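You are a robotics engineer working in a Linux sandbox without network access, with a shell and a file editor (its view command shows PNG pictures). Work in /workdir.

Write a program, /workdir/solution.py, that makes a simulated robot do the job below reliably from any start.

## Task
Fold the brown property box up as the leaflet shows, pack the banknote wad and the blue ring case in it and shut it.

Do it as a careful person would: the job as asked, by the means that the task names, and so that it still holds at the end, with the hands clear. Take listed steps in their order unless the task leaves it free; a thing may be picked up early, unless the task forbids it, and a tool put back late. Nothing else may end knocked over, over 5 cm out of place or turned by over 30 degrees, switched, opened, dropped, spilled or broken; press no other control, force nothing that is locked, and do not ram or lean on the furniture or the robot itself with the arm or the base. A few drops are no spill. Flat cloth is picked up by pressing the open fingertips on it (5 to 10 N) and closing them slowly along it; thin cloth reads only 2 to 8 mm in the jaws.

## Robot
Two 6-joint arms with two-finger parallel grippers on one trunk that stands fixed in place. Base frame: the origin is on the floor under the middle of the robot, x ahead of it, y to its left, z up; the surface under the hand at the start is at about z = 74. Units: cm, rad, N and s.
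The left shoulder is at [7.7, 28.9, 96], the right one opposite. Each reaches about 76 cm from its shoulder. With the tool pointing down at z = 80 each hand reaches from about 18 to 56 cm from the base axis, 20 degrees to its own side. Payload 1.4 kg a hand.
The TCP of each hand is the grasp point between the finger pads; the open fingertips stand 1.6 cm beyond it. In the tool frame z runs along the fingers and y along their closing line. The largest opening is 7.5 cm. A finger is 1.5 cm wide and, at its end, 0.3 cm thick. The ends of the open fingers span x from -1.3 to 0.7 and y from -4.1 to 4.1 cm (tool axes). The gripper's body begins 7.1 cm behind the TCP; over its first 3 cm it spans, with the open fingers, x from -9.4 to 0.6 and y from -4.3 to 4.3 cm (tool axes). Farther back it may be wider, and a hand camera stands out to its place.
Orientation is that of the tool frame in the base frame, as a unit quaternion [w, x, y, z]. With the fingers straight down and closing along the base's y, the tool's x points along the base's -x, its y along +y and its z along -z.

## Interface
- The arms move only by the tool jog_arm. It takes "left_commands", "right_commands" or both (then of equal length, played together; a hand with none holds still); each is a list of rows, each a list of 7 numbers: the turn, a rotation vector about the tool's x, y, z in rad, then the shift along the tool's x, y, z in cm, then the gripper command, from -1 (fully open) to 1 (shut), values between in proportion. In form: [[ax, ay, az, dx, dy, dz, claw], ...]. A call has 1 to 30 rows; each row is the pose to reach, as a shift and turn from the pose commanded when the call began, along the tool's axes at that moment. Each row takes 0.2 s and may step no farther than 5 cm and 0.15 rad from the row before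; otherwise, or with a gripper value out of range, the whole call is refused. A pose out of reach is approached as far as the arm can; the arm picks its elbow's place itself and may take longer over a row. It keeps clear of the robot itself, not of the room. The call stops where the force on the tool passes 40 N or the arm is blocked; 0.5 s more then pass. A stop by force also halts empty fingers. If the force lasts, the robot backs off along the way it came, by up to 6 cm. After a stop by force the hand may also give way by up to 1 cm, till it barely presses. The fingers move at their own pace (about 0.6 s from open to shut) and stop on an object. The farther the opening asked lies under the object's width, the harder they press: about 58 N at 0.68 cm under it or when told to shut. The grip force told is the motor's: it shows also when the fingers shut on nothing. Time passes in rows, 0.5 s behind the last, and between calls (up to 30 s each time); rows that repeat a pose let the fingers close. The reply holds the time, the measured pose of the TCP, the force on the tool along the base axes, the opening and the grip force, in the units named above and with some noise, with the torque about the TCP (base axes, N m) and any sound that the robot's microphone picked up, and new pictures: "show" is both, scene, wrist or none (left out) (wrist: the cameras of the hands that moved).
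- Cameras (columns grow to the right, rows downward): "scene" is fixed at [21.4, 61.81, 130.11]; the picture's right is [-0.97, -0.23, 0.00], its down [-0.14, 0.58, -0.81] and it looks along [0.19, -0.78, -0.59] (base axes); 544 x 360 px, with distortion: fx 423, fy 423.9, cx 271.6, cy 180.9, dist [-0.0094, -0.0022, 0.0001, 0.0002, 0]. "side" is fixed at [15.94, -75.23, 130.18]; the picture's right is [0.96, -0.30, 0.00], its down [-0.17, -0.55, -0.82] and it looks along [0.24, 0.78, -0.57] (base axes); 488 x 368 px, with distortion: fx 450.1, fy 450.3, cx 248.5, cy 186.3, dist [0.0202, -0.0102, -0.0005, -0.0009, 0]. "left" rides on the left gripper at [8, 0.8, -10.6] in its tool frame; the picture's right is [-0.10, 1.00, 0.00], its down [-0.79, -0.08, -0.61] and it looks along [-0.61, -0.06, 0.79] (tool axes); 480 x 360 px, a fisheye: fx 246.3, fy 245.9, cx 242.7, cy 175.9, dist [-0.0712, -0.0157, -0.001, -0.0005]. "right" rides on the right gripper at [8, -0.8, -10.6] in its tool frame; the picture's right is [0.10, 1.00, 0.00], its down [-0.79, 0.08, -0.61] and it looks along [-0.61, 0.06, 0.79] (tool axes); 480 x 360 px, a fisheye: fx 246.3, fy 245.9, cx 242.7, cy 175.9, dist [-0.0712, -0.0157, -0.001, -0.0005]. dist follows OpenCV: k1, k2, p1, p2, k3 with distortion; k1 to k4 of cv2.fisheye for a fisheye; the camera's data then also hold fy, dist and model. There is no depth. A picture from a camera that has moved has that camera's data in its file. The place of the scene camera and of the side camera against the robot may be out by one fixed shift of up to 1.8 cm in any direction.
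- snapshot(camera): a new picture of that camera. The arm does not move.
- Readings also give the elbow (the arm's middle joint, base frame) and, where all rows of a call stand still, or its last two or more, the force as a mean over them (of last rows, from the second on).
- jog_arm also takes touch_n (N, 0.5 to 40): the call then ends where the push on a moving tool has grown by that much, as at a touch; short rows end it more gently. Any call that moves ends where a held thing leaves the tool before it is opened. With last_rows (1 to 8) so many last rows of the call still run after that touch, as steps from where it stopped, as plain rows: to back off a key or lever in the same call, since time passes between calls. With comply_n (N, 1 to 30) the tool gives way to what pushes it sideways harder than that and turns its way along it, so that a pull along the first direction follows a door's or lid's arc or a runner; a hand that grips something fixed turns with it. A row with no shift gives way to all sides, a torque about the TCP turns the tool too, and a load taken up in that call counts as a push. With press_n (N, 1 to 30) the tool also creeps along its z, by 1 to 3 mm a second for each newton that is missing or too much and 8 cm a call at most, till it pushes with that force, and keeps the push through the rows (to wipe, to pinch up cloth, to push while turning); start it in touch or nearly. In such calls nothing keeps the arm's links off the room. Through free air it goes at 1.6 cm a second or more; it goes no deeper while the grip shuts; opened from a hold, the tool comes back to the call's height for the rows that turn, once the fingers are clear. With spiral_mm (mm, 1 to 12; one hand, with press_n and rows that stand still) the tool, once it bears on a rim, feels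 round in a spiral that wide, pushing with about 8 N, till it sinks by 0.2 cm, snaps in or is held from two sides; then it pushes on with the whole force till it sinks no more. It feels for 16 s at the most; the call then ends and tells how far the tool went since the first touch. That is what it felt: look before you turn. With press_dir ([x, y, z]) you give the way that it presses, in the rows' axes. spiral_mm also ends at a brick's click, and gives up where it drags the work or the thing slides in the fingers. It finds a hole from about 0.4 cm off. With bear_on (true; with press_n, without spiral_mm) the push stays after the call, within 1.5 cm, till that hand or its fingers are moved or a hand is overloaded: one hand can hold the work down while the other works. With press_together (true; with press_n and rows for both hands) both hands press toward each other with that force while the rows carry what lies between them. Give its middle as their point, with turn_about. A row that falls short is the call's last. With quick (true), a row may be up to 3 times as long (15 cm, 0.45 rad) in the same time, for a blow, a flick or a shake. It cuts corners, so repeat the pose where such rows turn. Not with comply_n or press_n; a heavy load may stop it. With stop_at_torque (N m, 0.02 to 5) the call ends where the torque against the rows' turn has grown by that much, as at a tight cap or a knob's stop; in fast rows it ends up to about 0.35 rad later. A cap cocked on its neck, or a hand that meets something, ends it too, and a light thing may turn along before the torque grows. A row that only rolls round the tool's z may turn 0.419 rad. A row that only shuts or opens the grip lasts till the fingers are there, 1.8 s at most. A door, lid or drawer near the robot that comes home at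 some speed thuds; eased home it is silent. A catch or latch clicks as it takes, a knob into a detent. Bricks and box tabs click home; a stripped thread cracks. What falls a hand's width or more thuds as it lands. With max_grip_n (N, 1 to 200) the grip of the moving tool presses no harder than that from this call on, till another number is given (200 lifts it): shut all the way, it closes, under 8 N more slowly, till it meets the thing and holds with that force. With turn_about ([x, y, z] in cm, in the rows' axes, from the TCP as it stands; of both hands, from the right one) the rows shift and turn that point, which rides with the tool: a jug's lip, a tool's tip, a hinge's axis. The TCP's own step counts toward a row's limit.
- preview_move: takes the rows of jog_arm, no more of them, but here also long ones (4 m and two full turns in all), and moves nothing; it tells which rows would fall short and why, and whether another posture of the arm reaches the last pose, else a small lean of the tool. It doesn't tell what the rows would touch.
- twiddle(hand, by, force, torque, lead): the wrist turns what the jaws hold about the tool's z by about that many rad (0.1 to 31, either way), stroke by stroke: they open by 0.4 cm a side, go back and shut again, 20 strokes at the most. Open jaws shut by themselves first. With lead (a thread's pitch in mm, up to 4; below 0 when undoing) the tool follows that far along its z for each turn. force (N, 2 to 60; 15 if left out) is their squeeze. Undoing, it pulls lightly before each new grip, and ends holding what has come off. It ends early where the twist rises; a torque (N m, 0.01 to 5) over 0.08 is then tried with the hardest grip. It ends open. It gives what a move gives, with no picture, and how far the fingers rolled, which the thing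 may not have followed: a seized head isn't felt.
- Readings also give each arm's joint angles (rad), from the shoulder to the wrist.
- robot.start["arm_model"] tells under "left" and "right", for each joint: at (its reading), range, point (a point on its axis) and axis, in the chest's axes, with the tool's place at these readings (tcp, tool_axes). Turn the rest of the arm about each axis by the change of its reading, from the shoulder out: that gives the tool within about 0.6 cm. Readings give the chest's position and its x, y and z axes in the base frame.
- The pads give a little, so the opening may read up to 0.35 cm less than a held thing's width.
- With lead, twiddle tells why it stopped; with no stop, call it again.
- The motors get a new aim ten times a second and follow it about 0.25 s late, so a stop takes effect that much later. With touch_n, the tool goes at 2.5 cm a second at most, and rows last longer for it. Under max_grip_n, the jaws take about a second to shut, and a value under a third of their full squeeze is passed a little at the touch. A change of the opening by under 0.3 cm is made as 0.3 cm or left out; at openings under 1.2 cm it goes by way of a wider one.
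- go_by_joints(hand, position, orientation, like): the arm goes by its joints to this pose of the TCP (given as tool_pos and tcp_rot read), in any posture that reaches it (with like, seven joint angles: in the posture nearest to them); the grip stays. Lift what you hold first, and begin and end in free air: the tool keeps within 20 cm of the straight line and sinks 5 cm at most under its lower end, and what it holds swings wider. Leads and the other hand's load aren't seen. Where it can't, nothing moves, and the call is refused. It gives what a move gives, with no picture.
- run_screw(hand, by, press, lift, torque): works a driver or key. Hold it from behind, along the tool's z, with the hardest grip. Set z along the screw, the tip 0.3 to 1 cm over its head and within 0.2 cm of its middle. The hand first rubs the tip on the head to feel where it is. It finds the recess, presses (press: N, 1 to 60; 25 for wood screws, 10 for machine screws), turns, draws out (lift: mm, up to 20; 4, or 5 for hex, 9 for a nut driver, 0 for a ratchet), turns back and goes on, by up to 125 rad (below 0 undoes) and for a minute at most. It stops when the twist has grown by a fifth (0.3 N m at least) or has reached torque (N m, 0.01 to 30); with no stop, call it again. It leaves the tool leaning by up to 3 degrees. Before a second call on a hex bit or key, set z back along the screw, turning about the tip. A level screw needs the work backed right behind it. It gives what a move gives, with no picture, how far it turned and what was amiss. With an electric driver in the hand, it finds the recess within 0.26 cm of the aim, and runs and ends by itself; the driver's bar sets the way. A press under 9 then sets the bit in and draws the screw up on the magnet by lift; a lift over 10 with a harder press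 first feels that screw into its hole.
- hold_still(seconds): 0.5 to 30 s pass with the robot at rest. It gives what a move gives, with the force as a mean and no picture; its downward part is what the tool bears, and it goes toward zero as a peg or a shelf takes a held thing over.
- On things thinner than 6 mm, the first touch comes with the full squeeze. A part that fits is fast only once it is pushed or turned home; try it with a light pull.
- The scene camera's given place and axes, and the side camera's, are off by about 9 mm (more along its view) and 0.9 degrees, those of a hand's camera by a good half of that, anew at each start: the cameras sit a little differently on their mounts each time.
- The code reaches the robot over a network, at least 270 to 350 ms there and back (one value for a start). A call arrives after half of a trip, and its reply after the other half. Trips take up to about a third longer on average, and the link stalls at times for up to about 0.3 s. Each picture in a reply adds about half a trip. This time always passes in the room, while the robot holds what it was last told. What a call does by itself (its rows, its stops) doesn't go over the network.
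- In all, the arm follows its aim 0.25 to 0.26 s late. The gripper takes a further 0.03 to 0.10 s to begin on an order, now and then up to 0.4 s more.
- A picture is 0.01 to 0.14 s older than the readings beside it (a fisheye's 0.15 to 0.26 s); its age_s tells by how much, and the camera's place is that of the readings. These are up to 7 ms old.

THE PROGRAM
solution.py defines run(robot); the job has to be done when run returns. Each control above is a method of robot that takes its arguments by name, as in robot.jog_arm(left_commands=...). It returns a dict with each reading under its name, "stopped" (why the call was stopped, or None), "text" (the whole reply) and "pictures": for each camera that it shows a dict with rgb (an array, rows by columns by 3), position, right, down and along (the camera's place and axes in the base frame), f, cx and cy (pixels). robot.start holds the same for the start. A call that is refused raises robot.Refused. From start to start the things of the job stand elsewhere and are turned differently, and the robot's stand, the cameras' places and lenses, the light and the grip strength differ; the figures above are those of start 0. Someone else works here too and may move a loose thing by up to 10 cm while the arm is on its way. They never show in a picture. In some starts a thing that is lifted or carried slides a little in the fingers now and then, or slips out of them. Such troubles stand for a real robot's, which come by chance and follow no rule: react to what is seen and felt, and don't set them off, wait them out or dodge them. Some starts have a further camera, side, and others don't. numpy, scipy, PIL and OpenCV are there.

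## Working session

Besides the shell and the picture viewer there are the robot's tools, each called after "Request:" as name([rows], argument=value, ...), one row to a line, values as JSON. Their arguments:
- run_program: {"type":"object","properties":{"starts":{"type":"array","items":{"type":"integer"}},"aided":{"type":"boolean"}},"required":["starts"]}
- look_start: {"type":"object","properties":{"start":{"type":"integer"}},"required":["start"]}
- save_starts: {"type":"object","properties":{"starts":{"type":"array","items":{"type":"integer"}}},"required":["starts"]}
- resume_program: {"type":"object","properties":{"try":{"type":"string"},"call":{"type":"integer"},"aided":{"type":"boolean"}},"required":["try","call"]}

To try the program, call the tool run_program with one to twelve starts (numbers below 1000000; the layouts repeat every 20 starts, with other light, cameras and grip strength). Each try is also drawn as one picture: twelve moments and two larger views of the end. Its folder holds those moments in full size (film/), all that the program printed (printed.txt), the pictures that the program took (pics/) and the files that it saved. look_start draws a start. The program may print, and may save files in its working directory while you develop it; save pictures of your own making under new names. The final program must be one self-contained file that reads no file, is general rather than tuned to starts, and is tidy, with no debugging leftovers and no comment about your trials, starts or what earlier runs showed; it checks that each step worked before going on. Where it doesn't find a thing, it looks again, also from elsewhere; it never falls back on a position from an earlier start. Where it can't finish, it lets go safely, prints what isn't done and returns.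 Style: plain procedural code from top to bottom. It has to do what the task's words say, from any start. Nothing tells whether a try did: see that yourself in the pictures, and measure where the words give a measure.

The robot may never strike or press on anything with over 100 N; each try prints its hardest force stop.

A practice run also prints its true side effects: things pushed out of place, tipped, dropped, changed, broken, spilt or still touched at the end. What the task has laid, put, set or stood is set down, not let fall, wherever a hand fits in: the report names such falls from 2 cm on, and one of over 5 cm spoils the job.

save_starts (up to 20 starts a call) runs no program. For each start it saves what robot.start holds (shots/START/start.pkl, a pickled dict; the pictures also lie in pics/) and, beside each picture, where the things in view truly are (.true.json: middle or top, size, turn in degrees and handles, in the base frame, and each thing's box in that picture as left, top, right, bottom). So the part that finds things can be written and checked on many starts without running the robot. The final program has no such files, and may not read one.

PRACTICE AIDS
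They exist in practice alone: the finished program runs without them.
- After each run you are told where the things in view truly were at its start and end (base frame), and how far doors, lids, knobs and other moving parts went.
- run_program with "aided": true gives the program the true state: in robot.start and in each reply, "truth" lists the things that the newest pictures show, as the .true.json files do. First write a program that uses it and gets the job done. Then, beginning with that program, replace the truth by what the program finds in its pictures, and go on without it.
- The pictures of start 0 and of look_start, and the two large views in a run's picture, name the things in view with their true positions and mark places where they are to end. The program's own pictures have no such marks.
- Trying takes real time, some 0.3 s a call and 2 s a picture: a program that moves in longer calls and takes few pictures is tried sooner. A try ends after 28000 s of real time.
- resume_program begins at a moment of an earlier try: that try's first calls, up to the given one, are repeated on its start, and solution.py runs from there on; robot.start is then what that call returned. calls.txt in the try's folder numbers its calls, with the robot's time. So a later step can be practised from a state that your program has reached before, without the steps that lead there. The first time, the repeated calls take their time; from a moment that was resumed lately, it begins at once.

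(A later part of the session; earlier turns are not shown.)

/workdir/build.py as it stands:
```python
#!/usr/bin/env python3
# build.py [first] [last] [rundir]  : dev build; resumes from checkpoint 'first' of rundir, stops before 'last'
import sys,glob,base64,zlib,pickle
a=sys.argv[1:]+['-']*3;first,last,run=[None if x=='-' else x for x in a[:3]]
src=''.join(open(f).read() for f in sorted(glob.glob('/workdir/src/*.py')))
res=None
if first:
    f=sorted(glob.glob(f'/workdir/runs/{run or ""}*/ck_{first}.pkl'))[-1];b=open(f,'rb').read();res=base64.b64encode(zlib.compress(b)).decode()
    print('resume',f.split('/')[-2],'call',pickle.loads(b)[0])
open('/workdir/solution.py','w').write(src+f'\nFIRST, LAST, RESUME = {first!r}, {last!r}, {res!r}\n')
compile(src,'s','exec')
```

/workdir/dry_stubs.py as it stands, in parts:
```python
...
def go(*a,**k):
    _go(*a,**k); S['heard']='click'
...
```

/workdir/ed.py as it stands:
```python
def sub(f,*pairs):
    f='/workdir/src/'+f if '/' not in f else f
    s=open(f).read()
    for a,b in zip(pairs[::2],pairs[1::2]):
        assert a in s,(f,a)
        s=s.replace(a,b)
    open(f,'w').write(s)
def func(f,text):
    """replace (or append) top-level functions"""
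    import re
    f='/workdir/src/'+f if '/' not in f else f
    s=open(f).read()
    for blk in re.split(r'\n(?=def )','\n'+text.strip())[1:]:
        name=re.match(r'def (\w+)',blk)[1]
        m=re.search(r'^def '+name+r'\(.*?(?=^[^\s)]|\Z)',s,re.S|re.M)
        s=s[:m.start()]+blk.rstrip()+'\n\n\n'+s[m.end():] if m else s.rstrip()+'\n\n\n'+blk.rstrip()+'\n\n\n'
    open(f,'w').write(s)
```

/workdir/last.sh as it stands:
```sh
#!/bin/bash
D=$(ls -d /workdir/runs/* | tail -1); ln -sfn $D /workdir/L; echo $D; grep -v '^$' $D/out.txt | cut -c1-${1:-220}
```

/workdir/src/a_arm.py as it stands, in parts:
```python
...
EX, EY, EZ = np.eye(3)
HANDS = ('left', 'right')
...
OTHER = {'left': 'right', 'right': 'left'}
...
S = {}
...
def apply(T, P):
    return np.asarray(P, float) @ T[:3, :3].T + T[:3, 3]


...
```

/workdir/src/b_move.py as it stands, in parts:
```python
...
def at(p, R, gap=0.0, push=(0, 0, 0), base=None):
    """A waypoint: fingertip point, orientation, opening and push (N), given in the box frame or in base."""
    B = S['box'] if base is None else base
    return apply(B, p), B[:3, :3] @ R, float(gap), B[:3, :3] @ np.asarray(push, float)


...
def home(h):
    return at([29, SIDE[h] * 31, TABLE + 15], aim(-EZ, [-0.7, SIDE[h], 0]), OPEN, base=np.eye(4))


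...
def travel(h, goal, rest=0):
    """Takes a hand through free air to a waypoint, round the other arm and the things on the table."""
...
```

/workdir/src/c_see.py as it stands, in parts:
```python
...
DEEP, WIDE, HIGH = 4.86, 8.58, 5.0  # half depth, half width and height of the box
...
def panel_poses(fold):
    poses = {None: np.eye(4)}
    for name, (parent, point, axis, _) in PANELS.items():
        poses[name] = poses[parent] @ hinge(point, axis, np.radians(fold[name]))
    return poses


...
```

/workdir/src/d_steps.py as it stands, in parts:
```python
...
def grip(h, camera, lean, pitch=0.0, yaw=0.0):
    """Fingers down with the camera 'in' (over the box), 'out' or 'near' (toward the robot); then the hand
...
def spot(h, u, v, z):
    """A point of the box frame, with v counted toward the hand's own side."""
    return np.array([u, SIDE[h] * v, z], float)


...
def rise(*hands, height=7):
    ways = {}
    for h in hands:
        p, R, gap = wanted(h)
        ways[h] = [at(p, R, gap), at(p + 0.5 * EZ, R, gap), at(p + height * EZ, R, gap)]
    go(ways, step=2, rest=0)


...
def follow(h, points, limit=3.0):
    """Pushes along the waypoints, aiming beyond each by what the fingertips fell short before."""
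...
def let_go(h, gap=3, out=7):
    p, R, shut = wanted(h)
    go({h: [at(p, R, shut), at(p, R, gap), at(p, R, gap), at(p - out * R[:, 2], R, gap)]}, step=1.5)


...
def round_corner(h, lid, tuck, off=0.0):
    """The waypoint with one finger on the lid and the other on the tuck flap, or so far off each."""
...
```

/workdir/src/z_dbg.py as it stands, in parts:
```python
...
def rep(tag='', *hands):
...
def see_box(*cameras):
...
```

Request:
resume_program(try="054_start13", call=320, aided=true)

```text
start 13: the program ran to its end; ended at 761 s after 89 calls; force stops 0; side effects: none; picture: runs/055_start13/film.png
truly, at the start (base frame, cm): brown property box middle [31.1, -2.1, 74.1], turned -105.0 degrees; banknote wad middle [44.8, 27.8, 74.9], turned 92.0 degrees; brown property box inside top [31.5, -2.2, 74.2], turned -105.0 degrees; blue ring case middle [43.9, -28.7, 75.2], turned 85.0 degrees; brown property box right back ear middle [35.4, -14.0, 74.1], turned to 0.0 degrees (shut 90.0, open 0.0); brown property box right lid wing middle [42.9, -15.1, 74.1], turned to 0.0 degrees (shut 90.0, open 0.0); brown property box right inner wall middle [26.9, -18.0, 74.1], turned to -0.0 degrees (shut 90.0, open 0.0); brown property box right wall top middle [27.6, -15.5, 74.1], turned to -0.0 degrees (shut 90.0, open 0.0); brown property box right outer wall middle [28.3, -12.8, 74.1], turned to -0.0 degrees (shut 90.0, open 0.0); brown property box left front ear middle [26.8, 9.8, 74.1], turned to -0.0 degrees (shut 90.0, open 0.0); brown property box left outer wall middle [33.9, 8.7, 74.1], turned to -0.0 degrees (shut 90.0, open 0.0); brown property box left wall top middle [34.6, 11.3, 74.1], turned to -0.0 degrees (shut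 90.0, open 0.0); brown property box back wall middle [38.2, -3.9, 74.1], turned to -0.0 degrees (shut 90.0, open 0.0); brown property box lid middle [45.2, -5.8, 74.1], turned to -0.0 degrees (shut 90.0, open 0.0); brown property box front wall middle [24.0, -0.2, 74.1], turned to 0.0 degrees (shut 90.0, open 0.0); brown property box left inner wall middle [35.3, 13.9, 74.1], turned to -0.0 degrees (shut 90.0, open 0.0)
truly, at the end (base frame, cm): brown property box middle [37.7, 1.1, 74.1], turned -91.0 degrees; banknote wad middle [37.8, 4.0, 75.1], turned 89.0 degrees; brown property box inside top [38.1, 1.1, 74.2], turned -91.0 degrees; blue ring case middle [37.5, -2.4, 75.4], turned 90.0 degrees; brown property box tuck flap middle [33.3, 1.1, 83.3], turned to 80.2 degrees (shut 90.0, open 0.0); brown property box left lid wing middle [37.6, 8.4, 80.6], turned to 103.3 degrees (shut 90.0, open 0.0); brown property box lid middle [38.7, 1.1, 81.9], turned to 52.1 degrees (shut 90.0, open 0.0); brown property box right lid wing middle [37.4, -6.3, 80.6], turned to 103.3 degrees (shut 90.0, open 0.0); brown property box right wall top middle [37.6, -7.3, 79.1], turned to 81.8 degrees (shut 90.0, open 0.0); brown property box left wall top middle [37.9, 9.4, 79.1], turned to 82.3 degrees (shut 90.0, open 0.0); brown property box front wall middle [32.9, 1.1, 76.6], turned to 90.8 degrees (shut 90.0, open 0.0); brown property box right outer wall middle [37.6, -7.5, 76.6], turned to 89.5 degrees (shut 90.0, open 0.0); brown property box left inner wall middle [37.9, 9.2, 76.7], turned to 96.9 degrees (shut 90.0, open 0.0); brown property box left outer wall middle [37.9, 9.7, 76.6], turned to 89.5 degrees (shut 90.0, open 0.0); brown property box back wall middle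 [42.5, 1.0, 76.6], turned to 91.1 degrees (shut 90.0, open 0.0); property box leaflet middle [70.4, -9.9, 87.3], turned -85.0 degrees
truly, parts that move: brown property box right back ear turns from 90 (shut) to 0 (open) degrees: 0 at the start, 0 to 0 on the way, 0 at the end; brown property box right lid wing turns from 90 (shut) to 0 (open) degrees: 0 at the start, -1 to 172 on the way, 103.3 at the end; brown property box right inner wall turns from 90 (shut) to 0 (open) degrees: -0 at the start, -0 to 97.4 on the way, 97.3 at the end; brown property box right wall top turns from 90 (shut) to 0 (open) degrees: -0 at the start, -0 to 81.8 on the way, 81.8 at the end; brown property box right outer wall turns from 90 (shut) to 0 (open) degrees: -0 at the start, -0 to 89.5 on the way, 89.5 at the end; brown property box left front ear turns from 90 (shut) to 0 (open) degrees: -0 at the start, -0 to -0 on the way, -0 at the end; brown property box left outer wall turns from 90 (shut) to 0 (open) degrees: -0 at the start, -0 to 89.5 on the way, 89.5 at the end; brown property box left wall top turns from 90 (shut) to 0 (open) degrees: -0 at the start, -0 to 82.3 on the way, 82.3 at the end
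```

```bash
cd /workdir && ./last.sh 170 | grep -v 'f .*[LR]W=[0-9][0-9]' | tail -52
```

```text
/workdir/runs/055_start13
[320] == before tuck
[322] pinched box [37.1, 0.7, 74.1] y0 t0 back=89.4 front=89.3 LI=96.9 LO=89.5 LT=82.2 RI=97.4 RO=89.5 RT=81.7 | r tip [ 5.04 -7.08  8.97] err [ 0.07 -0.08 -0.03] gap 0.1
[330] f [ 5.01  3.5  18.01] err [-0.76 -0.04 -0.31] g2.55/0.0 F[-3.1  0.5 -1.2] box [36.7, 0.5, 74.1] y3 t0 RW=3.8 tuck=34.4
[331] f [ 4.6   3.5  17.51] err [-0.73 -0.14 -0.31] g3.35/0.1 F[-2.   1.  -1.5] box [36.7, 0.4, 74.1] y3 t0 tuck=45.9
[332] f [ 4.27  3.5  16.82] err [-0.34  0.16 -0.23] g3.95/0.0 F[-0.6  0.6 -2.3] tuck=57
[333] f [ 4.03  3.5  15.99] err [-0.12  0.19  0.03] g4.45/0.1 F[ 0.8 -0.1 -3.4] tuck=67
[334] f [ 3.91  3.5  15.07] err [0.04 0.21 0.14] g4.45/0.2 F[ 1.8 -0.8 -3.6] box [36.7, 0.5, 74.1] y3 t0 tuck=80.9
[335] f [ 3.82  3.5  13.7 ] err [0.33 0.27 0.22] g4.16/0.7 F[ 2.3 -1.4 -3. ] box [36.9, 0.6, 74.2] y2 t1 RW=2.7 tuck=108
[336] f [ 3.88  3.5  12.44] err [1.01 0.01 0.2 ] g2.99/0.6 F[ 1.9 -1.5 -2.3] box [37.1, 0.7, 74.2] y0 t1 lid=1.3 RW=0.3 tuck=144
[337] f [ 4.29  3.5  11.62] err [ 0.84 -0.13  0.24] g1.9/0.5 F[ 1.9 -1.4 -2.3] box [37.3, 0.8, 74.2] y-1 t2 RW=-0.9 tuck=161
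[338] clamped box [37.2, 0.7, 74.3] y0 t2 lid=2.2 tuck=172 | l tip [ 4.94  3.36 11.62] err [ 0.03 -0.14  0.46] gap 0.52
[343] see box [37.3, 0.8, 74.2] y0 t1 tuck=95.7
[343] after tuck 
[343] == before wings
[354] clamped box [37.2, 0.6, 74.2] y1 t1 LW=172 RW=0.9 | l tip [4.73 5.61 9.7 ] err [-0.15  0.6  -0.07] gap 0.39
[360] see box [37.1, 0.6, 74.1] y1 t0 
[371] clamped box [37.1, 0.6, 74.1] y1 t0 RW=172 | r tip [ 4.94 -5.79  9.71] err [ 0.07 -0.77 -0.06] gap 0.42
[372] lid 10 lid=9 | l tip [4.03 5.67 9.7 ] err [0.11 0.66 0.02] gap 0.42 | r tip [ 4.03 -5.8   9.7 ] err [ 0.11 -0.78  0.02] gap 0.42
[373] lid 25 lid=24.1 | l tip [2.84 5.7  9.24] err [ 0.08  0.68 -0.04] gap 0.42 | r tip [ 2.95 -5.78  9.37] err [ 0.19 -0.77  0.09] gap 0.42
[374] lid 38 box [37.2, 0.6, 74.4] y1 t4 lid=42.5 tuck=94.7 | l tip [2.15 5.69 8.5 ] err [ 0.28  0.67 -0.2 ] gap 0.42 | r tip [ 2.25 -5.77  8.64] err [ 0.38 -0.76 -0.06] 
[375] lid 46 box [37.2, 0.6, 74.4] y1 t3 lid=50.2 | l tip [1.63 5.65 8.05] err [ 0.23  0.64 -0.2 ] gap 0.42 | r tip [ 1.77 -5.78  8.19] err [ 0.37 -0.77 -0.06] gap 0.42
[379] after wings 
[379] == before shut
[386] corner | l tip [-1.55  2.93 10.1 ] err [-0.07 -0.07  0.2 ] gap 2.83
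[391] see box [37.7, 0.9, 74.1] y-1 t0 back=91 LW=103 lid=44.9 RW=103 tuck=107
[392] f [-1.79  3.    9.28] err [ 0.05 -0.27  0.34] g2.65/0.1 F[ 1.1 -0.6 -2. ] box [37.8, 0.9, 74.1] y-1 t0 lid=48.4 tuck=115
[393] f [-2.19  3.    8.56] err [ 0.08 -0.23  0.17] g2.65/1.0 F[ 1.2 -0.4 -2. ] box [37.9, 0.8, 74.1] y-1 t0 lid=55.4
[394] f [-2.52  3.    7.81] err [ 0.06 -0.21  0.19] g2.65/0.7 F[ 2.1 -0.7 -2.5] lid=61.3
[395] f [-2.76  3.    7.02] err [ 0.08 -0.12  0.01] g2.65/1.3 F[ 0.6  0.2 -0.4] box [38.0, 0.9, 74.1] y-2 t0 lid=67.8
[400] shut 70 0 box [37.9, 0.9, 74.1] y-1 t0 lid=60.8 tuck=95.2 | l tip [-3.46  2.67  7.16] err [ 0.52 -0.33  0.53] gap 5.2
[401] shut 80 2 box [37.8, 0.9, 74.1] y-1 t0 lid=75.9 tuck=87.3 | l tip [-4.06  2.92  5.54] err [ 0.28 -0.08  0.07] gap 5.2
[402] shut 90 4 box [37.7, 1.1, 74.1] y-1 t0 front=91.5 lid=85.9 tuck=69.6 | l tip [-4.39  2.95  4.41] err [ 0.1  -0.05  0.16] gap 5.2
[403] shut 90 12 tuck=62.3 | l tip [-4.37  2.77  4.41] err [ 0.13 -0.23  0.16] gap 5.23
[404] shut 90 20 lid=86.8 tuck=58 | l tip [-4.69  2.62  4.18] err [-0.19 -0.38 -0.07] gap 5.25
[409] see lid=52.1 tuck=80.2
[409] after shut 
[409] == before end
[409] cpu 2.06
```

```bash
cd /workdir && cat > /tmp/e.py <<'EOF'
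from ed import *
func('d_steps.py','''
def on_top(h, lid, above=0.0, push=0):
    """The waypoint with the shut fingertips on the lid, which is shut by so many degrees."""
    p = apply(panel_poses({**S['fold'], 'back': 90, 'lid': lid})['lid'], spot(h, DEEP + HIGH + 7, 4, -0.3 - above))
    return at(p, grip(h, 'out', 32, 5), 0, -push * EZ)

def shut_lid(h):
    o = OTHER[h]
    let_go(h, 1.8)
    see_box('scene', 'side', h, o)
    lid = S['fold']['lid'] + S['fold']['back'] - 90
    p, R, gap = round_corner(h, lid, S['fold']['tuck'], 1.5)
    travel(h, at(p - 4 * R[:, 2], R, gap))
    go({h: [at(p, R, gap), at(*round_corner(h, lid, 110))]}, max_grip_n=200); rep('corner', h)
    let_go(o, 1.8)
    see_box('scene', 'side', h, o)
    follow(h, [round_corner(h, a, 116) for a in (52, 58, 64, 71)], 2)
    travel(o, on_top(o, 71, 3))
    see_box('scene', 'side', h, o)
    go({o: [on_top(o, 71), on_top(o, 76, push=3)]}, rest=2); rep('held', o)
    let_go(h, 6, 5); rep('left')
    for a, f in ((84, 3), (90, 4), (90, 12), (90, 20)):
        go({o: [on_top(o, a, push=f)]}, rest=2); rep(f'shut {a} {f}', o)
    rise(o, height=5)
    see_box('scene', 'side', h, o)
    for h in HANDS:
        travel(h, home(h))
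    S['now'] = S['robot'].hold_still(seconds=5)
    see_box('scene', 'side', h, o)
''')
EOF
python3 /tmp/e.py; ./build.py shut end 055; ./dry.py
```

```text
resume 055_start13 call 379
('l', 'let_go:1112<shut_lid:1219') room*10,arm,slab,table,hand,box [ 1.35 13.55  4.05  4.47  9.95  0.  ]
('r', 'let_go:1112<shut_lid:1225') room*10,arm,slab,table,hand,box [2.63 8.42 5.72 4.47 6.18 0.  ]
('l', 'follow:919<shut_lid:1227') room*10,arm,slab,table,hand,box [ 6.25 13.54  8.59  6.25 10.14  0.34]
('r', 'travel:438<shut_lid:1228') room*10,arm,slab,table,hand,box [3.61 2.17 8.97 6.04 0.14 2.23]
('r', 'shut_lid:1230') room*10,arm,slab,table,hand,box [10.07  0.42 13.75  7.13  0.    0.  ]
('l', 'let_go:1112<shut_lid:1231') room*10,arm,slab,table,hand,box [5.78 0.46 8.62 5.42 0.   0.01]
('r', 'shut_lid:1233') room*10,arm,slab,table,hand,box [9.67 5.12 9.56 5.47 2.51 0.  ]
('r', 'rise:810<shut_lid:1234') room*10,arm,slab,table,hand,box [ 9.67  3.24 10.51  5.47  0.37  0.  ]
call:1307 < shut_lid:1238 < <lambda>:1252 AttributeError("type object 'R' has no attribute 'hold_still'")
 dry done
```

Request:
resume_program(try="055_start13", call=379, aided=true)

```text
start 13: the program ran to its end; ended at 782 s after 39 calls; force stops 0; side effects: none; picture: runs/056_start13/film.png
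truly, at the start (base frame, cm): brown property box middle [31.1, -2.1, 74.1], turned -105.0 degrees; banknote wad middle [44.8, 27.8, 74.9], turned 92.0 degrees; brown property box inside top [31.5, -2.2, 74.2], turned -105.0 degrees; blue ring case middle [43.9, -28.7, 75.2], turned 85.0 degrees; brown property box right back ear middle [35.4, -14.0, 74.1], turned to 0.0 degrees (shut 90.0, open 0.0); brown property box right lid wing middle [42.9, -15.1, 74.1], turned to 0.0 degrees (shut 90.0, open 0.0); brown property box right inner wall middle [26.9, -18.0, 74.1], turned to -0.0 degrees (shut 90.0, open 0.0); brown property box right wall top middle [27.6, -15.5, 74.1], turned to -0.0 degrees (shut 90.0, open 0.0); brown property box right outer wall middle [28.3, -12.8, 74.1], turned to -0.0 degrees (shut 90.0, open 0.0); brown property box left front ear middle [26.8, 9.8, 74.1], turned to -0.0 degrees (shut 90.0, open 0.0); brown property box left outer wall middle [33.9, 8.7, 74.1], turned to -0.0 degrees (shut 90.0, open 0.0); brown property box left wall top middle [34.6, 11.3, 74.1], turned to -0.0 degrees (shut 90.0, open 0.0); brown property box back wall middle [38.2, -3.9, 74.1], turned to -0.0 degrees (shut 90.0, open 0.0); brown property box lid middle [45.2, -5.8, 74.1], turned to -0.0 degrees (shut 90.0, open 0.0); brown property box front wall middle [24.0, -0.2, 74.1], turned to 0.0 degrees (shut 90.0, open 0.0); brown property box left inner wall middle [35.3, 13.9, 74.1], turned to -0.0 degrees (shut 90.0, open 0.0)
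truly, at the end (base frame, cm): banknote wad middle [38.4, 2.9, 75.1], turned 83.0 degrees; brown property box right wall top middle [37.1, -8.3, 79.1], turned to 81.8 degrees (shut 90.0, open 0.0); brown property box right lid wing middle [36.8, -7.2, 79.1], turned to 103.3 degrees (shut 90.0, open 0.0); brown property box right outer wall middle [37.1, -8.5, 76.6], turned to 89.5 degrees (shut 90.0, open 0.0); brown property box left wall top middle [39.1, 8.3, 79.1], turned to 82.3 degrees (shut 90.0, open 0.0); brown property box left lid wing middle [38.5, 7.4, 79.1], turned to 103.3 degrees (shut 90.0, open 0.0); brown property box left outer wall middle [39.1, 8.6, 76.6], turned to 89.5 degrees (shut 90.0, open 0.0); brown property box tuck flap middle [33.7, 0.5, 80.2], turned to 103.1 degrees (shut 90.0, open 0.0); brown property box lid middle [38.4, 0.0, 80.8], turned to 68.2 degrees (shut 90.0, open 0.0); brown property box front wall middle [33.3, 0.6, 76.6], turned to 89.3 degrees (shut 90.0, open 0.0)
truly, parts that move: brown property box right back ear turns from 90 (shut) to 0 (open) degrees: 0 at the start, 0 to 0 on the way, 0 at the end; brown property box right lid wing turns from 90 (shut) to 0 (open) degrees: 0 at the start, -1 to 172 on the way, 103.3 at the end; brown property box right inner wall turns from 90 (shut) to 0 (open) degrees: -0 at the start, -0 to 97.4 on the way, 97.3 at the end; brown property box right wall top turns from 90 (shut) to 0 (open) degrees: -0 at the start, -0 to 81.8 on the way, 81.8 at the end; brown property box right outer wall turns from 90 (shut) to 0 (open) degrees: -0 at the start, -0 to 89.5 on the way, 89.5 at the end; brown property box left front ear turns from 90 (shut) to 0 (open) degrees: -0 at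 the start, -0 to -0 on the way, -0 at the end; brown property box left outer wall turns from 90 (shut) to 0 (open) degrees: -0 at the start, -0 to 89.5 on the way, 89.5 at the end; brown property box left wall top turns from 90 (shut) to 0 (open) degrees: -0 at the start, -0 to 82.3 on the way, 82.3 at the end
```

```bash
cd /workdir && ./last.sh 170 | tail -52
```

```text
/workdir/runs/056_start13
[379] == before shut
[384] see box [37.7, 0.7, 74.1] y0 t0 back=90.6 front=89.5 LI=96.9 LO=89.5 LT=82.2 LW=103 lid=46.3 RI=97.4 RO=89.5 RT=81.7 RW=172 tuck=92.6
[386] corner | l tip [-1.55  2.9  10.19] err [-0.07 -0.1   0.29] gap 2.83
[391] see box [37.8, 0.9, 74.1] y-1 t0 lid=44.5 RW=103 tuck=107
[392] f [-1.79  3.    9.28] err [ 0.03 -0.24  0.24] g2.55/6.4 F[ 1.3 -0.7 -2.3] lid=48.5 tuck=115
[393] f [-2.19  3.    8.56] err [ 0.09 -0.21  0.24] g2.55/5.6 F[ 1.5 -0.7 -2.4] box [37.9, 0.8, 74.1] y-1 t0 lid=54.6
[394] f [-2.52  3.    7.81] err [ 0.19 -0.23  0.27] g2.52/5.1 F[ 1.1 -0.2 -1.4] box [38.0, 0.8, 74.1] y-1 t0 lid=61
[395] f [-2.8   3.    6.89] err [ 0.1  -0.21  0.  ] g2.52/4.3 F[ 0.6  0.1 -1.4] box [38.1, 0.8, 74.1] y-1 t0 lid=68.9
[401] held box [38.5, 0.4, 74.1] y-6 t0 back=91.5 lid=77.1 tuck=99.9 | r tip [-1.96 -4.53  6.92] err [-0.12 -0.53 -0.21] gap 0.0
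[402] left box [38.6, 0.4, 74.1] y-5 t0 lid=75.7
[403] shut 84 3 box [38.1, 0.0, 74.1] y-7 t0 lid=86.1 tuck=96.2 | r tip [-2.22 -4.82  5.78] err [-0.16 -0.82 -0.4 ] gap 0.0
[404] shut 90 4 lid=91.2 | r tip [-2.3  -4.89  5.11] err [-0.16 -0.89 -0.34] gap 0.0
[405] shut 90 12  | r tip [-2.09 -4.75  5.27] err [ 0.05 -0.75 -0.18] gap 0.0
[406] shut 90 20  | r tip [-2.13 -4.87  5.08] err [ 0.01 -0.87 -0.37] gap 0.0
[411] see lid=68.2 tuck=103
[418] after shut
[418] == before end
[418] cpu 1.17
```

```bash
cd /workdir && ls && wc -l src/*.py
```

```text
L
brief.sh
build.py
cam.py
dev.py
dry.py
dry_stubs.py
ed.py
last.sh
m.png
mont.py
old
pics
runs
shots
solution.py
src
start0
t.py
tr.py
v
  188 src/a_arm.py
  257 src/b_move.py
  324 src/c_see.py
  478 src/d_steps.py
    5 src/y_exp.py
  125 src/z_dbg.py
 1377 total
```

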